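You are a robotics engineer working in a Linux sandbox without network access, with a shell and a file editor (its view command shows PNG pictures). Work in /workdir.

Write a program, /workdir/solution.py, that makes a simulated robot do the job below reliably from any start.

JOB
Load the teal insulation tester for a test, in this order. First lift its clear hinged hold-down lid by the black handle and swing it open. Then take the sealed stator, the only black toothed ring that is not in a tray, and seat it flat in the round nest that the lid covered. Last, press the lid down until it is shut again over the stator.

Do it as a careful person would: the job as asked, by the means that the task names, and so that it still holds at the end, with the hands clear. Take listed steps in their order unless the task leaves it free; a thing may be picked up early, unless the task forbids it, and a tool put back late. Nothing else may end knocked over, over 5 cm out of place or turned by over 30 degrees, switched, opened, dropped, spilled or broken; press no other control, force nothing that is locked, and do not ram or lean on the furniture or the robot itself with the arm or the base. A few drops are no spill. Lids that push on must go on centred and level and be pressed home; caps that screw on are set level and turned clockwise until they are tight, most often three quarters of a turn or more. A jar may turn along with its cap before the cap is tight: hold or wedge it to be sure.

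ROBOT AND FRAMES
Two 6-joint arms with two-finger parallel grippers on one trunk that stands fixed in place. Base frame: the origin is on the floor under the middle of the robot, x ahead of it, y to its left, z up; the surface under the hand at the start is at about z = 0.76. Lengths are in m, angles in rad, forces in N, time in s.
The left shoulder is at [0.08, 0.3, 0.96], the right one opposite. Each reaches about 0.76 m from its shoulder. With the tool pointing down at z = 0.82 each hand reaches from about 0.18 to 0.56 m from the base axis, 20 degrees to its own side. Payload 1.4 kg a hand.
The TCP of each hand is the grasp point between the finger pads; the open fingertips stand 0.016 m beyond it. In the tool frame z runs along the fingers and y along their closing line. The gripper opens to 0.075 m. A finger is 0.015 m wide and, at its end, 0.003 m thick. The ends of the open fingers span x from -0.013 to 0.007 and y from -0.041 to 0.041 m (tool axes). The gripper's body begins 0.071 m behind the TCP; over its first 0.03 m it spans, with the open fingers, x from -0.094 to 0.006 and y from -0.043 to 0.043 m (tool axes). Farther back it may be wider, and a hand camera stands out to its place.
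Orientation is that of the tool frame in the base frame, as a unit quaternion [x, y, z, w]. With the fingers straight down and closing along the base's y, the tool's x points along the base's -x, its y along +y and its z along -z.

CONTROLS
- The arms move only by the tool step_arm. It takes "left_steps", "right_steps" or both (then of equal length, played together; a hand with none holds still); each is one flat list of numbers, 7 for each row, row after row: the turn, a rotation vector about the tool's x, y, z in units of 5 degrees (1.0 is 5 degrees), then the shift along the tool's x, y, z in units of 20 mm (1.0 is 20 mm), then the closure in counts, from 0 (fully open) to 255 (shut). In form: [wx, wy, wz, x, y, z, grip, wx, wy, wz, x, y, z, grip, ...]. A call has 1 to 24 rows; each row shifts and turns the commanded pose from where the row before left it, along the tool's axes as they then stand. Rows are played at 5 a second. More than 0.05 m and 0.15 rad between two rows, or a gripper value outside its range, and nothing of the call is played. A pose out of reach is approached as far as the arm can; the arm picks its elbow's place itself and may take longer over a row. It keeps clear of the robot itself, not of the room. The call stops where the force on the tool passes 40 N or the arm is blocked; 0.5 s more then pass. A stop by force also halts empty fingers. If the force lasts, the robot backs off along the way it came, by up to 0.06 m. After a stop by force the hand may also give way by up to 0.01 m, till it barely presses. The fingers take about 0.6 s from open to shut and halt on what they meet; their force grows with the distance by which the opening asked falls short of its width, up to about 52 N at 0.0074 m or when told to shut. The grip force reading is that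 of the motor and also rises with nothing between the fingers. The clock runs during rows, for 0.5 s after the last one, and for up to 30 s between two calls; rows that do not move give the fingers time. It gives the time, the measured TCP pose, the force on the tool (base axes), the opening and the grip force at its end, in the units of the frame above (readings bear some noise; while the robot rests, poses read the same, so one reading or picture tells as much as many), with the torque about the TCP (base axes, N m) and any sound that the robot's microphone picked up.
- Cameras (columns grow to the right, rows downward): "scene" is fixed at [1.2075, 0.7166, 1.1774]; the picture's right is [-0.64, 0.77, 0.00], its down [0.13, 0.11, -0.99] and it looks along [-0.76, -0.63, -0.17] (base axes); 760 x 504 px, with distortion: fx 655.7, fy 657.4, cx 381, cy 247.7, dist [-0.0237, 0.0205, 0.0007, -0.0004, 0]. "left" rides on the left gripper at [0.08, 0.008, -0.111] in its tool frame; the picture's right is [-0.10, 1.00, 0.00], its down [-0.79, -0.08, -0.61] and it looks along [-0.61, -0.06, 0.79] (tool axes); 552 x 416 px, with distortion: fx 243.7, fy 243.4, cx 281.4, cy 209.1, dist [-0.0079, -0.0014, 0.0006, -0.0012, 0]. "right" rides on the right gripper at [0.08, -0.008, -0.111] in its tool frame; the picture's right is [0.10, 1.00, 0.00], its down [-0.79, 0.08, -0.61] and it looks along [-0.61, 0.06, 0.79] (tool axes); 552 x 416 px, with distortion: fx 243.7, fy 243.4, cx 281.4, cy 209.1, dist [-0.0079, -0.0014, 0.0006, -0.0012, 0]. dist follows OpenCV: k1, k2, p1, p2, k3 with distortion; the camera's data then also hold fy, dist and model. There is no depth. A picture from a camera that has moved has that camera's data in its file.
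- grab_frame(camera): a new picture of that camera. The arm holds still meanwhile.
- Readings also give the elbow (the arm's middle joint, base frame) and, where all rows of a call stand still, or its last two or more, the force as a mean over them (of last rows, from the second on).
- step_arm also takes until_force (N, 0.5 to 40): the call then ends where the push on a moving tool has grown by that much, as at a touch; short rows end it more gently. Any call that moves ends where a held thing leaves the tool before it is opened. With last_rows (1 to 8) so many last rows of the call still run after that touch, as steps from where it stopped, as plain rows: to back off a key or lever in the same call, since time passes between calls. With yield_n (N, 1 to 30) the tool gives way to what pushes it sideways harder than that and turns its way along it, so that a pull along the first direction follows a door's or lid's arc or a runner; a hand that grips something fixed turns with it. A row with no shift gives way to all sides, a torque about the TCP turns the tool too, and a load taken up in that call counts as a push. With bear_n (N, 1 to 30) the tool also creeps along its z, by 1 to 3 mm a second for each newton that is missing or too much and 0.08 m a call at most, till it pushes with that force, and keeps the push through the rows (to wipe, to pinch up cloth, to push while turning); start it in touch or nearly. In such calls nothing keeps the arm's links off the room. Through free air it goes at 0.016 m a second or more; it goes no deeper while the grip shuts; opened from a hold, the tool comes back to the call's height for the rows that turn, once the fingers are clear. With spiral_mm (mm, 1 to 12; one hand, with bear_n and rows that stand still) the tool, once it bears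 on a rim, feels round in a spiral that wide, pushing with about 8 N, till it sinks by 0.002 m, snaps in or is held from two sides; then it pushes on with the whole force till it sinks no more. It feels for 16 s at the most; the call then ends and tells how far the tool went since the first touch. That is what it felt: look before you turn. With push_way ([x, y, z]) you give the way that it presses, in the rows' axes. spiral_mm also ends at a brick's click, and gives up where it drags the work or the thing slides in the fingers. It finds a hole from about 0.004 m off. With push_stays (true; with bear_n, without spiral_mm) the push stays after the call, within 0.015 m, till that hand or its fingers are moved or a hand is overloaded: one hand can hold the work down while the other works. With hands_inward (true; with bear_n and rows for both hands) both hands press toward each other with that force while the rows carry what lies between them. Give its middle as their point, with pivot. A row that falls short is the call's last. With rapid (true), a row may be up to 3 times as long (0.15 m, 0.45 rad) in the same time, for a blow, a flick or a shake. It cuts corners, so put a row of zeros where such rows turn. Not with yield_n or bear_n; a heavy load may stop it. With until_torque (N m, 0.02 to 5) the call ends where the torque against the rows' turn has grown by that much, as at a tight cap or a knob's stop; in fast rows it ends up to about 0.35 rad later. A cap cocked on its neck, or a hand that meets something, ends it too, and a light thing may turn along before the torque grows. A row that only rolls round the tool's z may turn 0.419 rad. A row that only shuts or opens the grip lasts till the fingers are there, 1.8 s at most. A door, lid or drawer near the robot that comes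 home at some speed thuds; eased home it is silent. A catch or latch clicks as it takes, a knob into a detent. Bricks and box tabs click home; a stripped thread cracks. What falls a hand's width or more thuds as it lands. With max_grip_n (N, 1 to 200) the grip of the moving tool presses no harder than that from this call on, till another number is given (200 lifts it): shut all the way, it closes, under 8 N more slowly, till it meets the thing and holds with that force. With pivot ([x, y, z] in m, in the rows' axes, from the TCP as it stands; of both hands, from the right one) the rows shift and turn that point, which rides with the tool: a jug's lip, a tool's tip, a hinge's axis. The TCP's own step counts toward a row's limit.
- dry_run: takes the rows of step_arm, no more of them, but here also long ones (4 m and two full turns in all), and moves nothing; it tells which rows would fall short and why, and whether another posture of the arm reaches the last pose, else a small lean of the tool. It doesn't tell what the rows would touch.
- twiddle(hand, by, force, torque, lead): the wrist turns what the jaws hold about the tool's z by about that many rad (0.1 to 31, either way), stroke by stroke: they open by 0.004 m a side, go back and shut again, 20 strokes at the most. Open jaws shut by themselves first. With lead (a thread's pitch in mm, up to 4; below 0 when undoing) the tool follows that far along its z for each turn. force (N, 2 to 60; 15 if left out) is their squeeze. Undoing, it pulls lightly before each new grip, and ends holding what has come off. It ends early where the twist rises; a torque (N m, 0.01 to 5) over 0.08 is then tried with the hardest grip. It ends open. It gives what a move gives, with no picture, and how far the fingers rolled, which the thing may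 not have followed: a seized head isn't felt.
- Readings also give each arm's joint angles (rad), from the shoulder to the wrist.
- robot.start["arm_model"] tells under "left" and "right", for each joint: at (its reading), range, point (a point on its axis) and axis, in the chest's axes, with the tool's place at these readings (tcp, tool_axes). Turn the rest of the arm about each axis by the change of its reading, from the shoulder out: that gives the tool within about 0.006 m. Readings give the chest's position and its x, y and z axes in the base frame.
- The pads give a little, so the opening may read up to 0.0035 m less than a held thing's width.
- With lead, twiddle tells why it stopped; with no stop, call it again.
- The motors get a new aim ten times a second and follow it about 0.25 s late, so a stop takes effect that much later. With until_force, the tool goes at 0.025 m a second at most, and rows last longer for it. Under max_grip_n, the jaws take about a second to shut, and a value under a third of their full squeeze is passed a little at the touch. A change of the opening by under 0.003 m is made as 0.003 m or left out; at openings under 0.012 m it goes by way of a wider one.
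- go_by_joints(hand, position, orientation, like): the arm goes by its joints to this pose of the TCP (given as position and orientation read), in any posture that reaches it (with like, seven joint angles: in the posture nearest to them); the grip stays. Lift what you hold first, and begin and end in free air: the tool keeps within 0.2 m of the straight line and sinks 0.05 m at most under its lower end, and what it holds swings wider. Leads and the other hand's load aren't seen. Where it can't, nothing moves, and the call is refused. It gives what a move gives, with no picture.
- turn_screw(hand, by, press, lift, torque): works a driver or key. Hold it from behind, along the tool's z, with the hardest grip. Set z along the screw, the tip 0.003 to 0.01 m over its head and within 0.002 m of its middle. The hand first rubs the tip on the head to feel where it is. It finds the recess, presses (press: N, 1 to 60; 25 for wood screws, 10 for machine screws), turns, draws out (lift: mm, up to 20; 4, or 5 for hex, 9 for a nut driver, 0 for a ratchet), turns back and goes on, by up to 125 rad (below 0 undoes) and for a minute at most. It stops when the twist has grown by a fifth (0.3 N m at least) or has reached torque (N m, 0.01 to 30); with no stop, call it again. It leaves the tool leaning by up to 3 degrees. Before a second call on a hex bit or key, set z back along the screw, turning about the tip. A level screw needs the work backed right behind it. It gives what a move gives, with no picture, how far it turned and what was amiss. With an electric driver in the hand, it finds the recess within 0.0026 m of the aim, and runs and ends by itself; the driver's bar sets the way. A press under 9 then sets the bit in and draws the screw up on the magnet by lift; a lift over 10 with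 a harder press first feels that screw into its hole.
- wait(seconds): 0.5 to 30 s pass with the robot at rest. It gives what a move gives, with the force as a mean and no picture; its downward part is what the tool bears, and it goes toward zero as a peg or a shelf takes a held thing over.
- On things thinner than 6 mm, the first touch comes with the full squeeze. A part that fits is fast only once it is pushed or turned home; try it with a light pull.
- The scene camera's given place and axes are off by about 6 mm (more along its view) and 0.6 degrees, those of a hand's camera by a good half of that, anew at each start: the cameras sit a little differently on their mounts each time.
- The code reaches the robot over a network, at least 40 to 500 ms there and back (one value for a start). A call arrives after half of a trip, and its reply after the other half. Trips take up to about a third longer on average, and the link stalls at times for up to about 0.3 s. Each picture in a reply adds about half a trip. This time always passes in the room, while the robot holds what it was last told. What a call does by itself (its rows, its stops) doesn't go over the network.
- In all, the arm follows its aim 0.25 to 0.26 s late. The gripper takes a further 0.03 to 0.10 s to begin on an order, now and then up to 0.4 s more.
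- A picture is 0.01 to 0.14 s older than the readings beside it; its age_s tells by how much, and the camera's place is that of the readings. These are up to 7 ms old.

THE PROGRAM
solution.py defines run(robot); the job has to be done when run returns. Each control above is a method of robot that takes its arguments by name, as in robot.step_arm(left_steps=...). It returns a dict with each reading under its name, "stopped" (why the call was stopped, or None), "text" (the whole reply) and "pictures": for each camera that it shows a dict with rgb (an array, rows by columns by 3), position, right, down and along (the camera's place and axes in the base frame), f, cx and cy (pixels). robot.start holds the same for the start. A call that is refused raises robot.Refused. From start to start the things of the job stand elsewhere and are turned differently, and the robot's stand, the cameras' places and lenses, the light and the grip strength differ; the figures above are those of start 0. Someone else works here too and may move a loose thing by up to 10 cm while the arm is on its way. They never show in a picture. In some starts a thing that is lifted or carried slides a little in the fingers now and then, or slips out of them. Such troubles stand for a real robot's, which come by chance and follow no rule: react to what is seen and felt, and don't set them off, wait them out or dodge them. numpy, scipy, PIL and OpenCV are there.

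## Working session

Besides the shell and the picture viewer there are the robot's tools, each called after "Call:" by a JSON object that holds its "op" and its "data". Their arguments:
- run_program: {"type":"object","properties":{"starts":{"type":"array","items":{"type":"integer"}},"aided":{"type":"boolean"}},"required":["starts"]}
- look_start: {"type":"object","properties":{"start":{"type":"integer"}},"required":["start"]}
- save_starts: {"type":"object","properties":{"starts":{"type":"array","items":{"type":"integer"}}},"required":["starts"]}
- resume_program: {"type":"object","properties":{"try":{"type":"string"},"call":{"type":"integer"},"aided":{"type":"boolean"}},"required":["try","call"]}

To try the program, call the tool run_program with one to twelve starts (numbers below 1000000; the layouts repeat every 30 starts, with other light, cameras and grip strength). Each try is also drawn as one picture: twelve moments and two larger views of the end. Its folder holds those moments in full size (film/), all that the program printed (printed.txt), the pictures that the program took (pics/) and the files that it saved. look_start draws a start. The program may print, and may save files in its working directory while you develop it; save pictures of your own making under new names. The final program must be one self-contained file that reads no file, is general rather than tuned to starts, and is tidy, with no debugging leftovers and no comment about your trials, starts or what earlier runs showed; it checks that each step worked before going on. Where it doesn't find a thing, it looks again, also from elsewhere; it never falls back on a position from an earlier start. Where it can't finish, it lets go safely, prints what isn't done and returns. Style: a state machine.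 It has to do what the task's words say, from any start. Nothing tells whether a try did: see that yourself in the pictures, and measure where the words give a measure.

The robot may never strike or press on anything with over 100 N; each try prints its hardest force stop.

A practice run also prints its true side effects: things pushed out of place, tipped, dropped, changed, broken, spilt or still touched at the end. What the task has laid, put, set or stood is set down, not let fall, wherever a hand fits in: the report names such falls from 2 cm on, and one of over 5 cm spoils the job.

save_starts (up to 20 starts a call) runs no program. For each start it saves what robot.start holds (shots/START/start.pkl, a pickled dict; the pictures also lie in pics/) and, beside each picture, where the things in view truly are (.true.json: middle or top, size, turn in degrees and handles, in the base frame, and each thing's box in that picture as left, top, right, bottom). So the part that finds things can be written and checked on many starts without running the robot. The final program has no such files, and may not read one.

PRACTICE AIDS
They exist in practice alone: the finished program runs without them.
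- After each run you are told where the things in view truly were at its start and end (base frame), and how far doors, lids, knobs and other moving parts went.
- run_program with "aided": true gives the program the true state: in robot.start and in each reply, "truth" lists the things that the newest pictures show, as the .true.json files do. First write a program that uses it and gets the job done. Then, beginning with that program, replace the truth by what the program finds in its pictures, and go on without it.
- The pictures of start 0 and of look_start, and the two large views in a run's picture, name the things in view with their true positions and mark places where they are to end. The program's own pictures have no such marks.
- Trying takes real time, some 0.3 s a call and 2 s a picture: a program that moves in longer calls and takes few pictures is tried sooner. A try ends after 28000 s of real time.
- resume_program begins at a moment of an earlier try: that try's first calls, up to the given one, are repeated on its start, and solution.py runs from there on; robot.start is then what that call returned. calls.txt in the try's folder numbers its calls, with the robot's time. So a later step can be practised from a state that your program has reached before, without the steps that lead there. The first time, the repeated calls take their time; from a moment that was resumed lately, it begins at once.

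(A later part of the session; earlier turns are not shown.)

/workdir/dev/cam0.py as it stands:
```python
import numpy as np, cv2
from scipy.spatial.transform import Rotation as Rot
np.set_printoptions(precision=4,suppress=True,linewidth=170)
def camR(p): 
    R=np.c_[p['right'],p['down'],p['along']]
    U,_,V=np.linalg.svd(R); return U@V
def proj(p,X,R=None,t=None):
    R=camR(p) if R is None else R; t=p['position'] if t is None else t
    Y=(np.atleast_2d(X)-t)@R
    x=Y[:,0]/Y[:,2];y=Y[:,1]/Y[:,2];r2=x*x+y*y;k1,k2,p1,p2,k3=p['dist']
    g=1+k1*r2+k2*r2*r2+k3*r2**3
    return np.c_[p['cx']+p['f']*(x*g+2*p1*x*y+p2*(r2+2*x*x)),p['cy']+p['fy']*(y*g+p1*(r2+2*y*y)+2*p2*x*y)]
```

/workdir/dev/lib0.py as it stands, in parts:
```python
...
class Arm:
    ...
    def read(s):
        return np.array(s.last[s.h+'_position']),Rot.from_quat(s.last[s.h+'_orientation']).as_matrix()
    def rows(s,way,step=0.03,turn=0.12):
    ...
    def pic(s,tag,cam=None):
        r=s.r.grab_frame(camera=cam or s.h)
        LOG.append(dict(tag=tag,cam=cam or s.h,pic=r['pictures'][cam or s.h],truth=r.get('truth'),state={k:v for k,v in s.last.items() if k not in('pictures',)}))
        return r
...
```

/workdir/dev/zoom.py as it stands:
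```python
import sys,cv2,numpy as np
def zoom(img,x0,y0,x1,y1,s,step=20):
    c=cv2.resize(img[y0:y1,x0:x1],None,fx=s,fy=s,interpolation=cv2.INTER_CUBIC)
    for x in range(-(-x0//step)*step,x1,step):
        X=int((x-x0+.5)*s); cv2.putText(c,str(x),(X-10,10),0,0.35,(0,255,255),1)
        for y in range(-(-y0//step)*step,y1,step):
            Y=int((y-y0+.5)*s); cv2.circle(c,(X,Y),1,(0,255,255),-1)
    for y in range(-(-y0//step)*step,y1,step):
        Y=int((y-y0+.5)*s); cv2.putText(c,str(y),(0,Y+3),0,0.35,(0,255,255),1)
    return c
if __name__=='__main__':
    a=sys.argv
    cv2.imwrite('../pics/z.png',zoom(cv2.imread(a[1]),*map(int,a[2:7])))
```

View /workdir/pics/m.png

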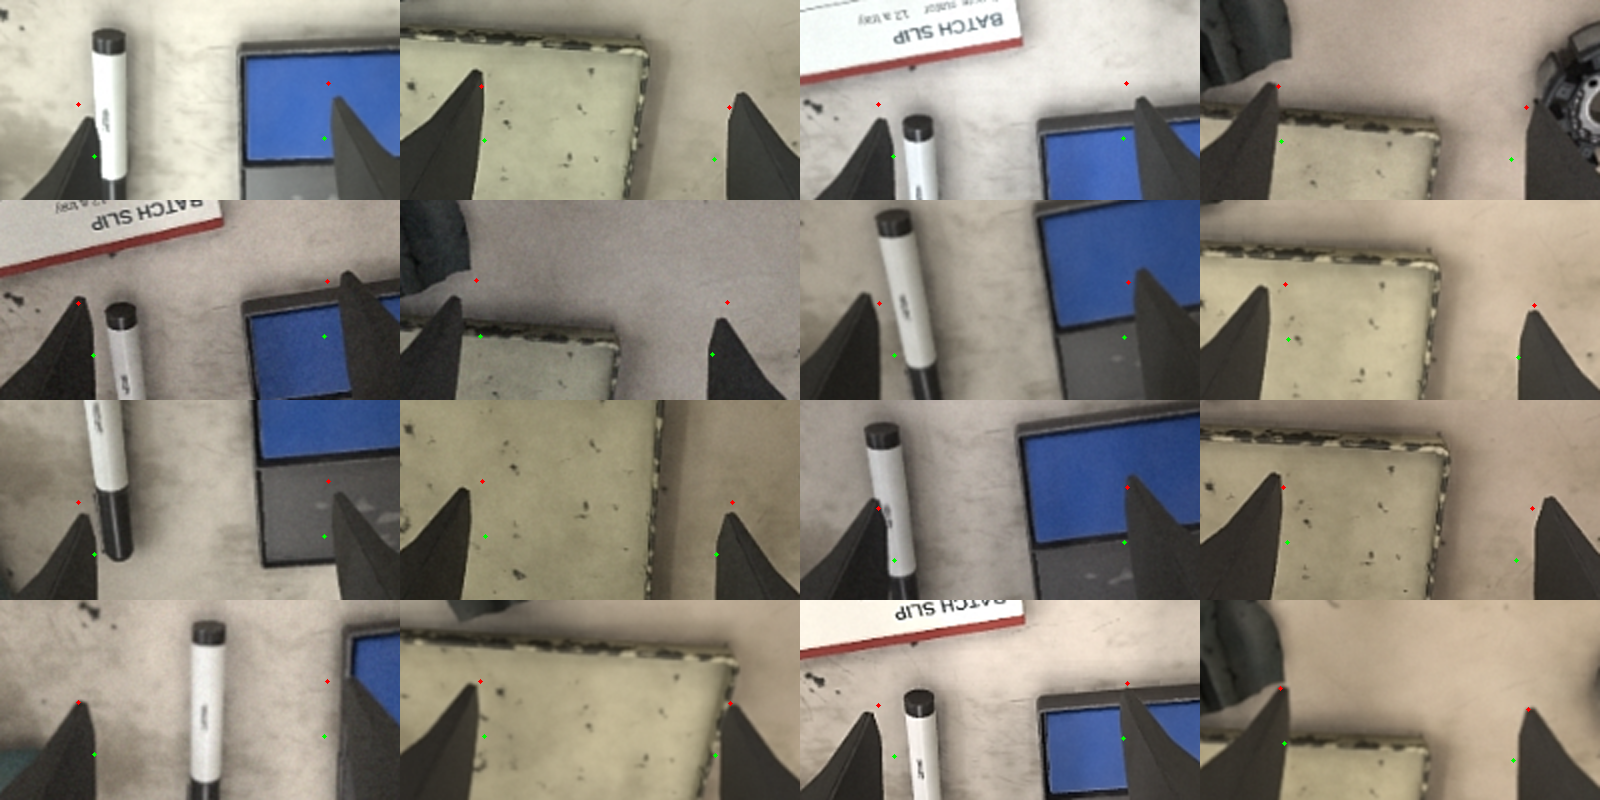

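```bash
cd /workdir/dev; python3 - <<'EOF'
import pickle,json
from cam0 import *
# colour statistics in log-chroma, relative to the gripper body
for s in range(0,30,2):
    d=pickle.load(open(f'../shots/{s}/start.pkl','rb'))
    out=[]
    for h in ('left','right'):
        im=cv2.GaussianBlur(d['pictures'][h]['rgb'].astype(np.float32),(0,0),1.2)+2
        g=im[370:410,220:340].reshape(-1,3).mean(0)
        u=np.log(im[...,0]/im[...,1]); v=np.log(im[...,2]/im[...,1])
        gu,gv=np.log(g[0]/g[1]),np.log(g[2]/g[1])
        tab=np.median(im[20:180,200:350].reshape(-1,3),0)
        m=(u-gu<-0.15)&(v-gv>-0.08)&(v-gv<0.25)&(im[...,1]>45)
        m2=(v-gv<-0.4)&(u-gu<-0.3)&(im[...,1]>45)
        out.append(f"grip {g[1]:4.0f} {gu:5.2f} {gv:5.2f} tab {tab[1]:4.0f} {np.log(tab[0]/tab[1])-gu:5.2f} {np.log(tab[2]/tab[1])-gv:5.2f} teal {np.median(im[...,1][m]):4.0f} {np.median(u[m])-gu:5.2f} {np.median(v[m])-gv:5.2f}")
    print(s,' | '.join(out))
EOF
```

```text
0 grip   65 -0.03 -0.04 tab  227  0.04 -0.04 teal  150 -0.19  0.04 | grip   49 -0.04 -0.03 tab  169  0.07 -0.10 teal  119 -0.20  0.04
2 grip   38  0.03 -0.02 tab  167  0.03 -0.04 teal   97 -0.21  0.04 | grip   35 -0.02  0.07 tab  132  0.08 -0.13 teal   99 -0.20  0.02
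4 grip   45  0.01 -0.06 tab  159  0.04 -0.03 teal  114 -0.19  0.05 | grip   38  0.02 -0.07 tab  131  0.06 -0.11 teal   87 -0.22  0.04
6 grip   47  0.03 -0.03 tab  198  0.02 -0.04 teal  120 -0.20  0.04 | grip   41  0.03 -0.05 tab  147  0.04 -0.13 teal  107 -0.21  0.04
8 grip   38 -0.07  0.08 tab  132  0.06  0.06 teal  104 -0.19  0.03 | grip   42 -0.03  0.03 tab  140  0.07 -0.12 teal  111 -0.20  0.04
10 grip   39 -0.02 -0.04 tab  123  0.05  0.06 teal   91 -0.20  0.04 | grip   39  0.04 -0.08 tab  134  0.06 -0.12 teal  106 -0.22  0.05
12 grip   39  0.06 -0.05 tab  161  0.03 -0.04 teal  102 -0.21  0.05 | grip   39  0.00  0.01 tab  166  0.06 -0.11 teal  111 -0.20  0.03
14 grip   34 -0.00 -0.02 tab  119  0.04 -0.02 teal   87 -0.21  0.05 | grip   36 -0.02  0.00 tab  123  0.07 -0.14 teal   97 -0.21  0.04
16 grip   54  0.01 -0.03 tab  207  0.03 -0.04 teal  129 -0.20  0.04 | grip   57  0.02 -0.03 tab  180  0.06 -0.10 teal  133 -0.21  0.03
18 grip   44 -0.11  0.03 tab  171  0.06 -0.05 teal  107 -0.19  0.03 | grip   28 -0.04 -0.03 tab   88  0.06 -0.10 teal   70 -0.22  0.06
20 grip   53  0.06 -0.12 tab  205  0.02 -0.03 teal  137 -0.20  0.04 | grip   39  0.08 -0.11 tab  142  0.05 -0.08 teal  103 -0.22  0.05
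22 grip   39 -0.02 -0.01 tab  177  0.04 -0.04 teal  108 -0.20  0.04 | grip   32 -0.07  0.01 tab  120  0.09 -0.12 teal   88 -0.20  0.03
24 grip   37  0.04 -0.07 tab  128  0.04 -0.02 teal   88 -0.20  0.04 | grip   38  0.04 -0.06 tab  134  0.06 -0.12 teal   97 -0.21  0.04
26 grip   28  0.03 -0.06 tab  141  0.00 -0.02 teal   75 -0.22  0.05 | grip   28 -0.01 -0.01 tab  109  0.08 -0.11 teal   84 -0.21  0.03
28 grip   47  0.06 -0.08 tab  159  0.03 -0.04 teal  100 -0.21  0.05 | grip   37  0.01 -0.04 tab  128  0.04 -0.16 teal   85 -0.22  0.04
```

```bash
cd /workdir/dev; cat > vis0.py <<'EOF'
import numpy as np, cv2
from scipy.spatial.transform import Rotation as Rot
np.set_printoptions(precision=4,suppress=True,linewidth=170)
def unit(v): return v/np.linalg.norm(v,axis=-1,keepdims=True)
def rotm(w): return Rot.from_rotvec(w).as_matrix()
class View:
    def __init__(s,pic):
        s.pic=pic
        U,_,V=np.linalg.svd(np.c_[pic['right'],pic['down'],pic['along']]); s.R=U@V
        s.t=np.array(pic['position'],float)
        im=pic['rgb'].astype(np.float32)
        h,w=im.shape[:2]
        g=im[int(h*.89):int(h*.985),int(w*.4):int(w*.62)].reshape(-1,3).mean(0)+2
        im=(im+2)*(g[1]/g)
        s.img=cv2.GaussianBlur(im,(0,0),0.7)
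        b=cv2.GaussianBlur(im,(0,0),1.3)
        s.u=np.log(b[...,0]/b[...,1]); s.v=np.log(b[...,2]/b[...,1]); s.lum=b.mean(2)/g[1]
        s.teal=(s.u<-0.11)&(s.v>-0.08)&(s.v<0.25)&(s.lum>0.8)
        s.tan=(s.u>0.04)&(s.v<-0.28)&(s.u<0.33)&(s.lum>1.3)
        s.green=(s.u<-0.28)&(s.v<-0.2)&(s.lum>0.8)
    def project(s,X,R=None,t=None):
        p=s.pic
        Y=(np.atleast_2d(X)-(s.t if t is None else t))@(s.R if R is None else R)
        z=np.maximum(Y[:,2],1e-3)
        x=Y[:,0]/z;y=Y[:,1]/z;r2=np.minimum(x*x+y*y,4);k1,k2,p1,p2,k3=p['dist']
        g=1+k1*r2+k2*r2*r2+k3*r2**3
        return np.c_[p['cx']+p['f']*(x*g+2*p1*x*y+p2*(r2+2*x*x)),p['cy']+p['fy']*(y*g+p1*(r2+2*y*y)+2*p2*x*y)]
    def rays(s,uv):
        p=s.pic
        K=np.array([[p['f'],0,p['cx']],[0,p['fy'],p['cy']],[0,0,1]])
        n=cv2.undistortPoints(np.array(uv,float).reshape(-1,1,2),K,np.array(p['dist'],float)).reshape(-1,2)
        return unit(np.c_[n,np.ones(len(n))]@s.R.T)
    def on_level(s,uv,z):
        d=s.rays(uv); return s.t+d*((z-s.t[2])/d[:,2])[:,None]
def pick(img,uv):
    return cv2.remap(img.astype(np.float32,copy=False),uv[...,0].astype(np.float32),uv[...,1].astype(np.float32),cv2.INTER_LINEAR,borderValue=0)
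def circle(c,r,n=48):
    a=np.arange(n)*2*np.pi/n; d=np.c_[np.cos(a),np.sin(a),0*a]
    return np.array(c)+r*d,d
G=dict(x0=-0.085,x1=0.155,y0=-0.19,y1=0.08,rho=0.004,disc=0.044,bx=-0.035,by=-0.145,br=0.011,hx0=0.095,hx1=0.155,hy0=-0.19,hy1=0.08,hz=0.895)
def box_outline(lo,hi,rho,eye,step=0.008,skip=()):
    P=[];N=[];T=[]
    lo=np.array(lo);hi=np.array(hi)
    for k in range(3):
        i,j=(k+1)%3,(k+2)%3
        for si in (-1,1):
            for sj in (-1,1):
                a=np.zeros(3); a[i]=hi[i]-rho if si>0 else lo[i]+rho; a[j]=hi[j]-rho if sj>0 else lo[j]+rho
                e=np.eye(3)[k]
                n=unit(np.cross(e,eye-a)); 
                if n[i]*si<0: n=-n
                if n[j]*sj<0: continue
                t=np.arange(lo[k]+2*rho,hi[k]-2*rho,step)
                P.append(a+rho*n+t[:,None]*e);N.append(np.tile(n,(len(t),1)));T.append(np.tile(e,(len(t),1)))
    return np.vstack(P),np.vstack(N),np.vstack(T)
def outline(eye,G=G):
    """points, outward normals, tangents, kind"""
    out=[]
    P,N=circle([0,0,0.812],G['disc'],60); out.append((P,N,np.cross([0,0,1],N),0))
    c=np.array([G['bx'],G['by'],0.819])
    P,N=circle(c,G['br'],20); near=(N@(eye-c))>0; P[near,2]=0.81; out.append((P,N,np.cross([0,0,1],N),1))
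    P,N,T=box_outline([G['x0'],G['y0'],0.76],[G['x1'],G['y1'],0.81],G['rho'],eye)
    k=P[:,0]<G['hx0']-0.005; out.append((P[k],N[k],T[k],2))
    P,N,T=box_outline([G['hx0'],G['hy0'],0.81],[G['hx1'],G['hy1'],G['hz']],G['rho'],eye)
    k=P[:,2]>0.82; out.append((P[k],N[k],T[k],3))
    return [np.concatenate([o[i] for o in out]) for i in range(3)]+[np.concatenate([[o[3]]*len(o[0]) for o in out])]
def find_edges(V,P,N,T,kind,reach):
    uv=V.project(P); t=unit(V.project(P+1e-4*T)-uv); n=np.c_[t[:,1],-t[:,0]]
    n*=np.sign(((V.project(P+1e-4*N)-uv)*n).sum(1))[:,None]
    s=np.arange(-reach-4,reach+4.01,0.5)
    line=uv[:,None]+s[None,:,None]*n[:,None]
    col=pick(V.img,line); teal=pick(V.teal,line); lum=pick(V.lum,line)
    other=(1-teal)*(lum>1.4)
    k=kind[:,None]
    inner=np.where(k==0,pick(V.tan,line),np.where(k==1,pick(V.green,line),teal)); outer=np.where(k<=1,teal,other)
    m=8
    sh=lambda a,d:a[:,m+d:a.shape[1]-m+d]
    ok=(np.maximum(sh(inner,-5),sh(inner,-8))>0.5)&(np.maximum(sh(outer,5),sh(outer,8))>0.5)
    way=unit(sh(col,5)-sh(col,-5)+1e-6)
    grad=((sh(col,1)-sh(col,-1))*way).sum(2)
    sc=grad*ok*np.exp(-0.5*(s[m:-m]/reach)**2)
    j=np.clip(sc.argmax(1),1,sc.shape[1]-2);i=np.arange(len(P))
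    a,b,c=grad[i,j-1],grad[i,j],grad[i,j+1]
    good=(sc[i,j]>1)&(b>=a)&(b>=c)&(((P-V.t)@V.R[:,2])>0.02)
    d=s[m:-m][j]+0.25*(a-c)/np.minimum(a-2*b+c,-1e-6)
    return uv+d[:,None]*n,n,good
def fit(V,origin,tcp,reaches=(25,25,12,6,3,3),G=G,sp=0.01,sr=0.1):
    R0,t0=V.R.copy(),V.t.copy(); x=np.zeros(6)
    def pose(x):
        Q=rotm(x[3:]); return Q@R0,tcp+x[:3]+Q@(t0-tcp)
    W=np.diag(1/np.array([sp]*3+[sr]*3)**2)
    for reach in reaches:
        P,N,T,kind=outline(V.t-origin,G); P=P+origin
        q,n,good=find_edges(V,P,N,T,kind,reach)
        if good.sum()<10: return None
        P,q,n,kind=P[good],q[good],n[good],kind[good]
        f=lambda x:((V.project(P,*pose(x))-q)*n).sum(1)
        for it in range(5):
            r=f(x);J=np.stack([(f(x+1e-5*e)-r)/1e-5 for e in np.eye(6)],1)
            c=max(0.7,reach/4)
            w=1/(1+(r/c)**2)/c**2/2
            H=J.T@(J*w[:,None])+W
            x=x-np.linalg.solve(H,J.T@(w*r)+W@x)
        V.R,V.t=pose(x)
    r=f(x)
    return dict(x=x,r=r,kind=kind,q=q,n=n,P=P,sd=np.sqrt(np.diag(np.linalg.inv(H))))
def draw(V,pts,s=3,box=None):
    im=cv2.resize(V.pic['rgb'][...,::-1],None,fx=s,fy=s,interpolation=cv2.INTER_CUBIC)
    for uv,c in pts:
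        for u in uv:
            if abs(u).max()<2000: cv2.circle(im,(int((u[0]+.5)*s),int((u[1]+.5)*s)),1,c,-1)
    return im
EOF
cat > t1.py <<'EOF'
import pickle,sys
from vis0 import *
NEST={'004_start6':(0.545,0.115),'005_start28':(0.495,0.115),'006_start17':(0.595,0.015)}
RES=[]
for run,ne in NEST.items():
    for i,e in enumerate(pickle.load(open(f'../runs/{run}/log.pkl','rb'))):
        if e['cam']=='scene': continue
        V=View(e['pic']); o=np.array([*ne,0]); tcp=np.array(e['state'][e['cam']+'_position'])
        r=fit(V,o,tcp)
        if r is None: print(run,i,e['tag'],'none'); continue
        RES.append((run,i,e,V,r,o))
        if e['tag'] in('o','p'): continue
        print(run[:3],i,e['cam'][0],e['tag'],'dp',(r['x'][:3]*1000).round(1),'dr',np.degrees(r['x'][3:]).round(1),'n',np.bincount(r['kind'],minlength=4),'med',np.median(abs(r['r'])).round(2),[round(float(np.median(r['r'][r['kind']==k])),2) for k in range(4) if (r['kind']==k).any()],'sd',(r['sd'][:3]*1000).round(1),np.degrees(r['sd'][3:]).round(1))
pickle.dump(RES,open('res.pkl','wb'))
sel=[x for x in RES if (x[0][:3],x[1]) in [('004',0),('004',3),('005',0),('006',1)]]
t=[draw(V,[(V.project(outline(V.t-o)[0]+o),(0,0,255)),(r['q'],(0,255,0))],2)[:600,150:950] for run,i,e,V,r,o in sel]
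cv2.imwrite('../pics/m.png',np.vstack([np.hstack(t[:2]),np.hstack(t[2:4])]))
EOF
python3 t1.py
```

```text
004 0 l a dp [ 2.4  6.8 -6.9] dr [ 3.9  4.1 -0.5] n [ 0  0 58 13] med 0.16 [0.02, -0.01] sd [1.4 3.4 2. ] [0.8 0.4 0.3]
004 1 l b dp [ 3.6  8.  -7.6] dr [ 3.5  4.8 -0.7] n [ 0 17 57  0] med 0.22 [-0.17, 0.03] sd [1.3 1.7 0.8] [0.5 0.5 0.2]
004 2 l c dp [ 2.1  8.5 -9.6] dr [ 3.6  4.3 -0.7] n [ 0 17 61 12] med 0.19 [-0.27, 0.0, 0.07] sd [0.5 1.4 0.5] [0.4 0.2 0.2]
004 3 l d dp [  6.   20.2 -12. ] dr [ 3.1  8.5 -2. ] n [ 0 16 34 18] med 0.41 [-0.39, 0.03, 0.04] sd [1.2 0.7 1.5] [0.3 0.5 0.2]
004 5 l e dp [  4.9   4.6 -16.2] dr [ 2.9  6.  -0.1] n [ 0  0 36 24] med 0.14 [0.03, 0.03] sd [0.6 1.2 1.4] [0.3 0.4 0.4]
004 7 r ra dp [-7.3 10.2  0.2] dr [ 2.4 -2.  -0.7] n [ 7  0 48  5] med 0.28 [-1.85, 0.01, -0.02] sd [1.1 2.5 3.9] [0.6 0.8 0.4]
004 8 r rb dp [-5.7  9.4 -2. ] dr [ 2.4 -1.8 -1. ] n [ 9 13 40 25] med 0.25 [-1.37, -0.13, -0.03, 0.08] sd [0.5 0.9 0.8] [0.2 0.1 0.2]
004 9 r rc dp [-5.8  8.9 -2.5] dr [ 2.6 -2.  -0.8] n [ 0 10 33  3] med 0.1 [-0.01, -0.03, -0.03] sd [0.7 1.3 1.6] [0.4 0.6 0.3]
004 11 r rd dp [-6.2 12.3 -4.7] dr [ 5.1 -5.1 -1.6] n [ 0  0 14  0] med 0.13 [-0.03] sd [7.3 7.2 8.6] [4.6 3.5 2.6]
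004 12 r re dp [-9.4  8.6 -4.1] dr [ 2.5 -1.6 -1.2] n [ 0 16 24  0] med 0.09 [0.02, 0.0] sd [2.1 3.  6.1] [1.  1.6 1. ]
005 0 r w dp [ 0.6  2.6 -0.9] dr [-0.2 -0.5  2.4] n [23 19 34 20] med 0.38 [-1.19, -0.25, -0.1, -0.08] sd [0.9 0.6 0.9] [0.2 0.3 0.2]
005 1 l pre dp [-0.   3.6 -7.2] dr [ 2.1 -0.4 -2.1] n [ 0  0 19 19] med 0.11 [0.04, -0.01] sd [1.5 1.7 1.7] [0.4 0.7 0.3]
005 2 r pre dp [ 0.3  2.8 -0.7] dr [-0.5 -0.6  2.4] n [ 3 19 43 20] med 0.27 [-2.18, -0.22, 0.04, 0.02] sd [0.8 0.6 0.9] [0.2 0.3 0.2]
005 3 l at dp [-1.6  1.7 -7.2] dr [ 2.1 -0.5 -2.2] n [ 0  0 17 13] med 0.18 [0.06, 0.04] sd [1.1 1.5 1.9] [0.6 0.7 0.3]
005 4 r at dp [ 0.2  3.  -0.5] dr [-0.5 -0.6  2.4] n [ 5 20 43 20] med 0.28 [-2.18, -0.29, 0.02, 0.02] sd [0.8 0.6 0.9] [0.2 0.3 0.2]
005 5 l g dp [-0.8  2.2 -6.2] dr [ 1.9 -0.  -2. ] n [ 0  0 21 11] med 0.17 [0.04, -0.05] sd [0.8 1.4 1.5] [0.6 0.5 0.2]
005 6 r g dp [ 0.3  3.1 -0.5] dr [-0.7 -0.6  2.4] n [ 4 18 42 19] med 0.3 [-2.17, -0.31, -0.01, -0.0] sd [0.9 0.6 1. ] [0.3 0.3 0.2]
005 13 l o50 dp [-2.9  0.7 -8.4] dr [ 2.2  0.1 -2.3] n [ 0  0 22 20] med 0.14 [-0.01, -0.0] sd [1.2 1.2 0.8] [0.3 0.5 0.3]
005 14 r rel dp [ 0.2  3.3 -0.4] dr [-0.5 -0.5  2.3] n [30 15 57 21] med 0.4 [-1.46, -0.37, 0.0, -0.01] sd [0.8 0.6 0.9] [0.2 0.3 0.2]
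005 15 r rel dp [ 0.8  3.3 -0.7] dr [-0.5 -0.5  2.4] n [38 17 54 19] med 0.38 [-1.48, -0.31, 0.03, -0.07] sd [0.8 0.5 0.8] [0.2 0.3 0.2]
005 16 l rel dp [ 0.4  1.6 -8.3] dr [ 2.8 -0.5 -1.7] n [ 0  0 24 23] med 0.12 [-0.01, 0.0] sd [2.3 1.9 0.6] [0.5 0.7 0.3]
005 18 r rel dp [ 1.2  3.3 -0.7] dr [-0.5 -0.5  2.5] n [39 19 49 19] med 0.28 [-1.61, -0.26, 0.01, 0.02] sd [0.8 0.5 0.8] [0.2 0.3 0.2]
006 0 r w dp [ 1.4 -3.4  4.8] dr [-0.2 -1.4  1.2] n [ 2 18 30 39] med 0.22 [-1.39, -0.33, 0.09, 0.03] sd [0.6 0.6 0.6] [0.2 0.2 0.2]
006 1 l look dp [2.1 0.1 5. ] dr [ 1.1  0.2 -0.6] n [ 0 15 60 28] med 0.26 [0.08, 0.05, -0.01] sd [1.  1.7 1.5] [0.4 0.3 0.2]
006 2 l pre dp [-7.5 -1.1  6.2] dr [ 1.5 -0.6 -0.1] n [ 0  0 25 27] med 0.14 [0.04, 0.01] sd [0.7 3.1 3. ] [0.3 0.7 0.4]
006 3 l at dp [-9.  -3.2  1.1] dr [ 1.7 -1.9 -0. ] n [ 0  0 17 28] med 0.28 [-0.02, -0.05] sd [1.  4.  4.1] [0.3 1.2 0.3]
006 4 r at dp [ 1.5 -3.4  4.9] dr [-0.2 -1.3  1.2] n [ 0 18 27 38] med 0.21 [-0.36, 0.11, -0.01] sd [0.6 0.6 0.6] [0.2 0.2 0.2]
006 5 l g dp [-7.8 -3.8  5.4] dr [ 1.6 -0.4 -0.2] n [ 0  0 24 27] med 0.26 [0.02, 0.05] sd [0.7 3.4 2.5] [0.3 0.8 0.2]
006 13 l o50 dp [-3.4 -0.5 -0.6] dr [ 1.4 -1.  -1. ] n [19  0 13 21] med 0.15 [-0.2, 0.08, -0.01] sd [1.  0.8 0.7] [0.3 0.4 0.6]
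006 15 r b dp [ 2.5 -6.7  8.4] dr [-0.3 -0.5  2.1] n [31 17 21 40] med 0.31 [-0.64, -0.15, -0.41, 0.06] sd [0.7 0.7 0.7] [0.1 0.2 0.2]
006 16 l rel dp [ 2.  -2.7  1.9] dr [ 2.  -0.2  0.8] n [19  0 15 22] med 0.18 [-0.35, 0.08, 0.02] sd [1.8 1.9 1.8] [0.4 0.7 0.6]
006 18 l pp dp [-4.8  7.7  4.4] dr [ 1.2 -0.8 -0.7] n [ 5 17 15 24] med 0.15 [-1.35, -0.06, -0.4, 0.04] sd [0.6 1.2 0.9] [0.2 0.2 0.3]
006 19 r pp dp [ 1.4 -3.3  5.2] dr [-0.2 -1.2  1.2] n [29 16 35 36] med 0.33 [-1.12, -0.22, -0.19, 0.02] sd [0.7 0.7 0.6] [0.1 0.2 0.2]
006 27 l pe dp [-5.4 -1.9  2.5] dr [ 1.2 -0.9  0.1] n [ 0  0  0 30] med 0.17 [0.06] sd [5.4 4.8 2.3] [0.3 1.4 2.3]
006 28 r b dp [ 1.5 -2.8  5.4] dr [-0.2 -1.3  1.1] n [31 15 29 41] med 0.28 [-1.13, -0.07, -0.08, 0.02] sd [0.6 0.7 0.6] [0.1 0.2 0.2]
006 29 l b dp [-5.2  3.9  4.8] dr [ 1.5 -0.7 -0.5] n [ 0  0  9 25] med 0.26 [0.11, 0.05] sd [8.6 6.3 2.6] [0.2 0.7 1.9]
006 31 l n dp [-5.5 -2.   0.3] dr [ 0.7 -2.  -0.8] n [26 14 70 19] med 0.31 [-0.4, -0.11, 0.02, 0.18] sd [0.5 0.6 0.7] [0.2 0.2 0.1]
006 32 l n dp [-5.9 -3.5  0.5] dr [ 0.4 -1.5 -0.9] n [19 17 61  9] med 0.35 [-0.04, -0.29, -0.08, 0.07] sd [0.5 0.5 0.7] [0.2 0.2 0.2]
006 33 l n dp [-13.1   7.9  12.7] dr [2.8 1.2 1.5] n [21  9 36 10] med 0.52 [0.08, 0.37, -0.03, -0.92] sd [0.5 0.6 0.7] [0.2 0.2 0.2]
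006 34 l n dp [-6.9 -4.6  5.6] dr [ 1.9 -0.1  1.5] n [34 10 27 28] med 0.47 [-0.38, 0.54, 0.34, 0.11] sd [0.7 0.7 0.5] [0.1 0.2 0.2]
006 35 l n dp [-1.6 -2.3  4.4] dr [ 1.5 -1.2 -0.2] n [20  0 46 29] med 0.27 [-0.33, -0.04, 0.03] sd [0.5 0.4 0.5] [0.2 0.2 0.2]
006 36 l n dp [-6.2 -0.7  5.3] dr [ 2.  -1.8  0.6] n [20 10 39 18] med 0.22 [-0.18, 0.14, 0.03, 0.06] sd [1.1 0.7 0.7] [0.2 0.3 0.2]
```

View /workdir/pics/m.png

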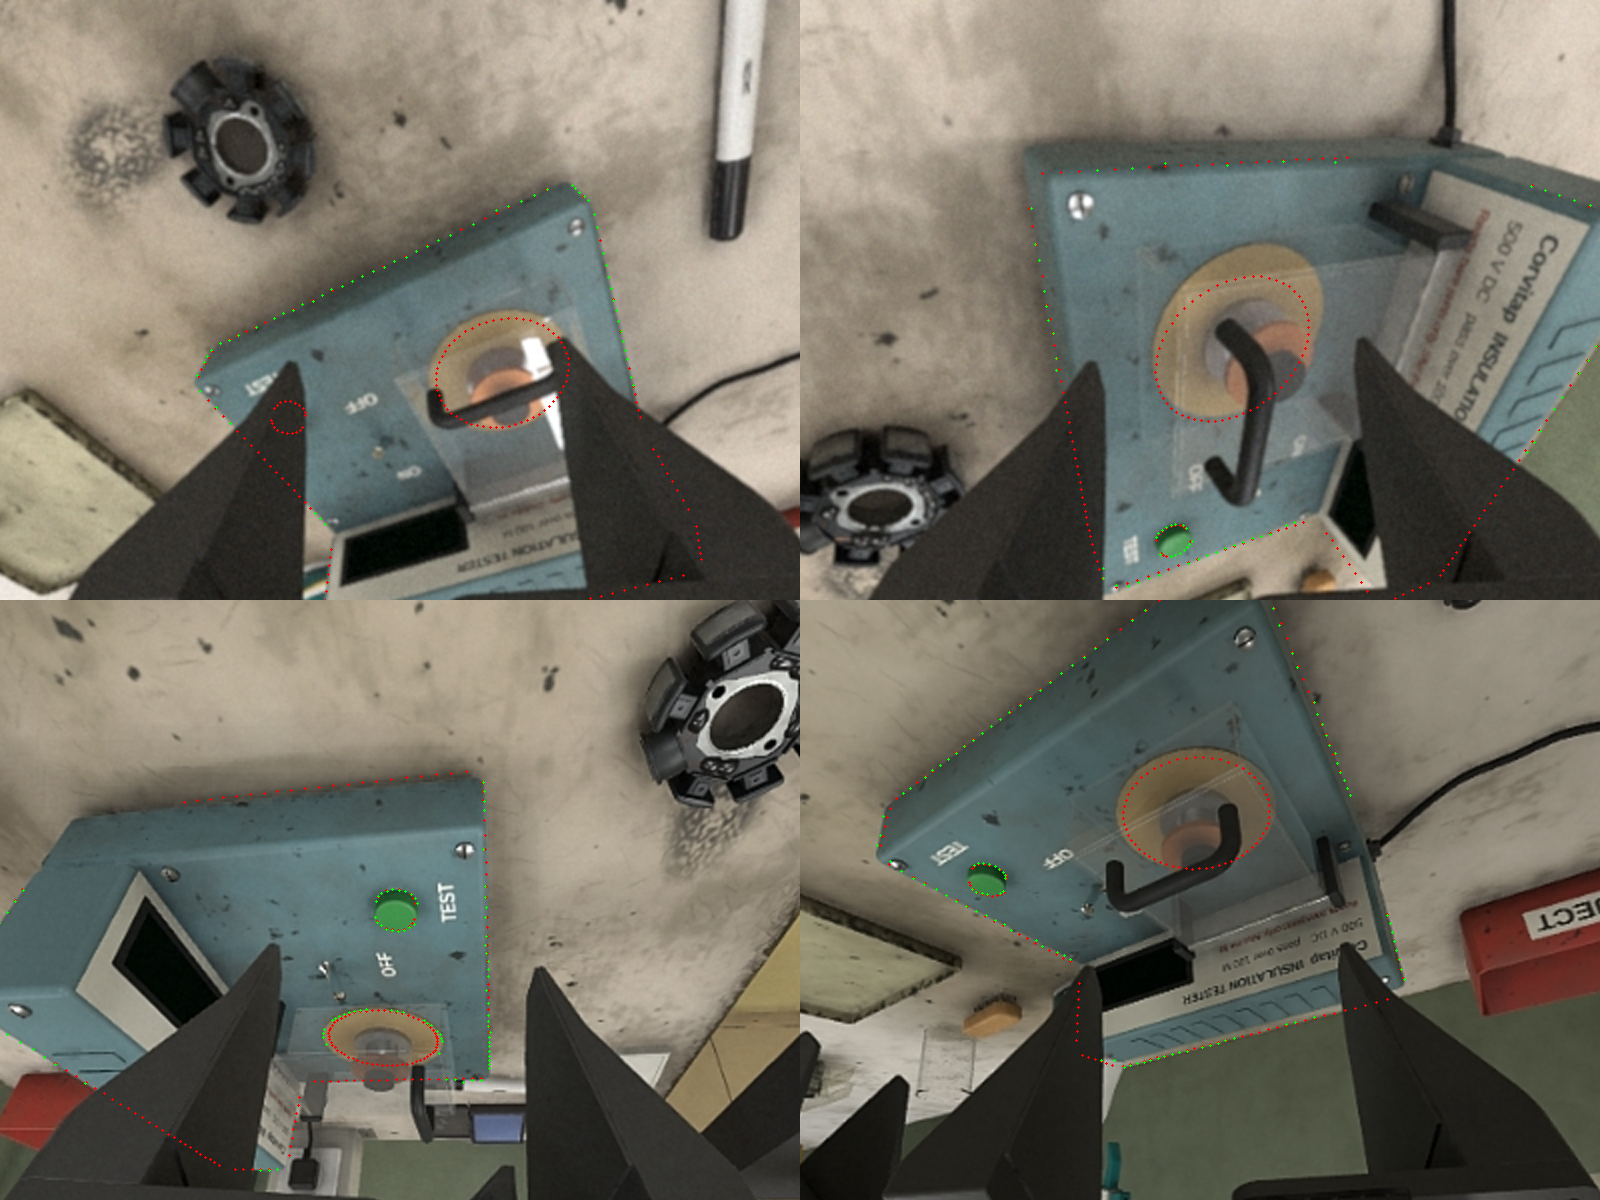

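```bash
cd /workdir/dev; python3 - <<'EOF'
import pickle
from vis0 import *
RES=pickle.load(open('res.pkl','rb'))
sel=[x for x in RES if (x[0][:3],x[1]) in [('004',3),('005',3),('006',33)]]
rows=[]
for run,i,e,V,r,o in sel:
    a=V.pic['rgb'][:320,20:540,::-1]
    cm=lambda m,lo,hi:cv2.applyColorMap(np.clip((m-lo)/(hi-lo)*255,0,255).astype(np.uint8),cv2.COLORMAP_TURBO)[:320,20:540]
    rows.append(np.hstack([a,cm(V.u,-0.3,0.3),cm(V.v,-0.5,0.2)]))
bar=cv2.applyColorMap(np.tile(np.linspace(0,255,520).astype(np.uint8),(20,3)),cv2.COLORMAP_TURBO)
cv2.imwrite('../pics/m.png',np.vstack(rows+[bar]))
EOF
```

```text
(no output)
```

View /workdir/pics/m.png

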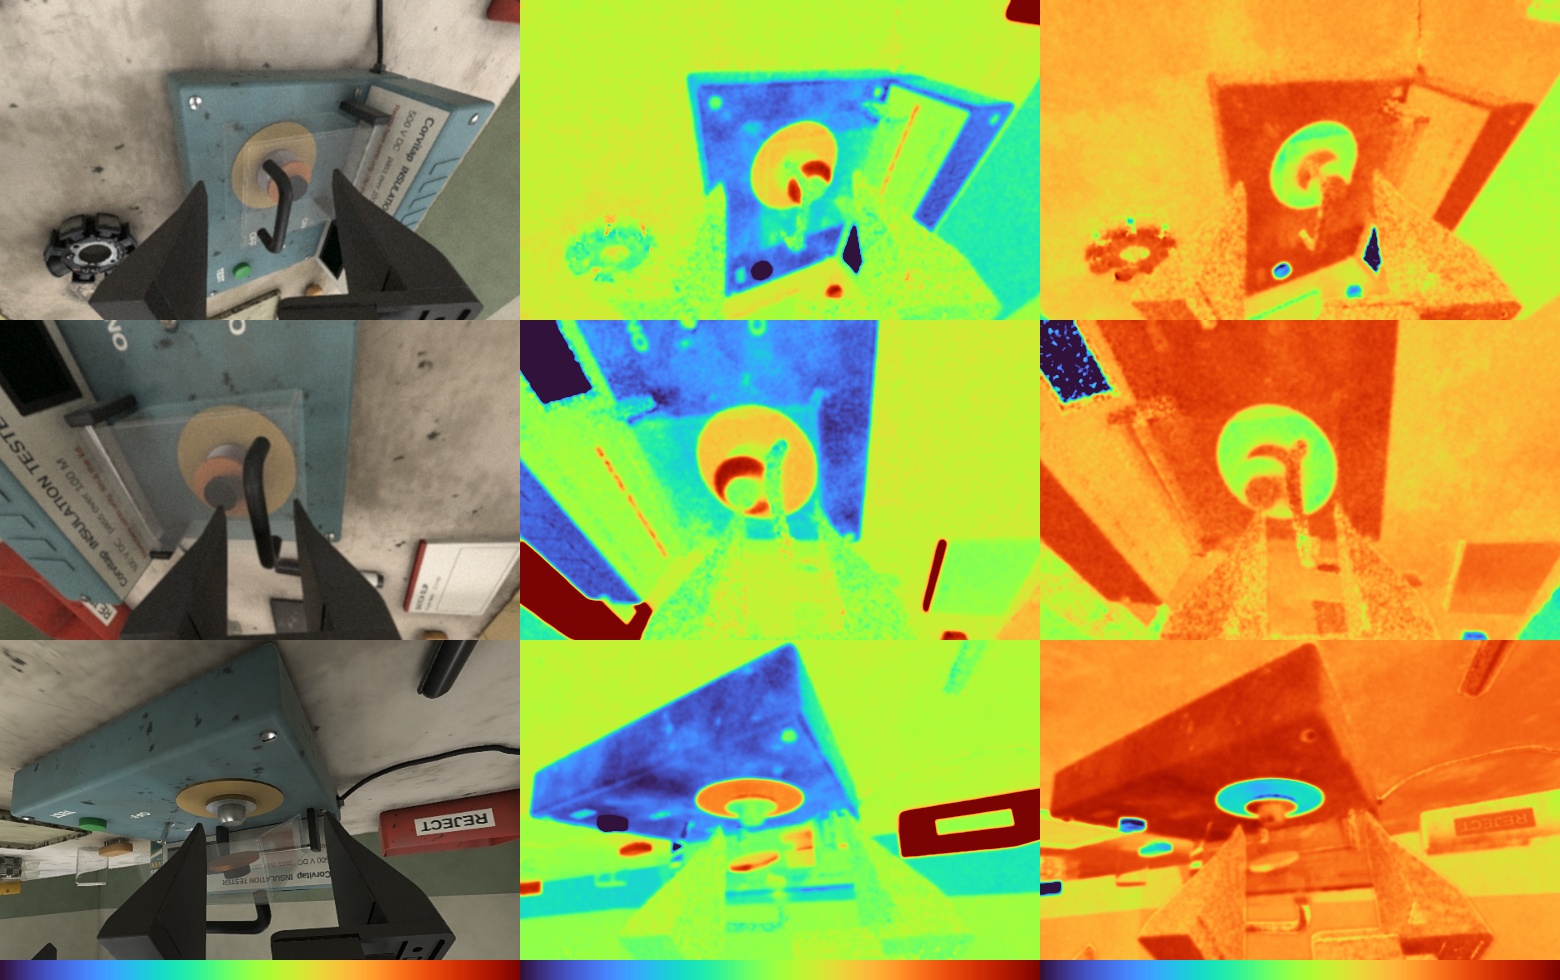

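```bash
cd /workdir/dev; python3 - <<'EOF'
import pickle
from vis0 import *
from zoom import zoom
# in the tool frame: back-project the finger outlines of a few pictures
acc={}
for s in range(30):
    d=pickle.load(open(f'../shots/{s}/start.pkl','rb'))
    for h in ('left','right'):
        V=View(d['pictures'][h]); R=Rot.from_quat(d[h+'_orientation']).as_matrix(); t=np.array(d[h+'_position'])
        V.R=R.T@V.R; V.t=R.T@(V.t-t)
        acc.setdefault(h,[]).append((V.t,Rot.from_matrix(V.R).as_quat(canonical=True),V.lum))
for h in acc:
    print(h,np.mean([a[0] for a in acc[h]],0),Rot.from_quat([a[1] for a in acc[h]]).mean().as_matrix())
ims=[zoom(np.clip(np.median([a[2] for a in acc[h]],0)*70,0,255).astype(np.uint8)[...,None].repeat(3,2),70,150,500,416,3) for h in acc]
cv2.imwrite('../pics/m.png',np.vstack(ims))
EOF
```

```text
left [ 0.0804  0.0078 -0.1116] [[-0.0977 -0.787  -0.6092]
 [ 0.9952 -0.0774 -0.0595]
 [-0.0004 -0.6121  0.7908]]
right [ 0.0804 -0.0083 -0.111 ] [[ 0.0975 -0.7871 -0.6091]
 [ 0.9952  0.0768  0.0601]
 [-0.0005 -0.612   0.7908]]
```

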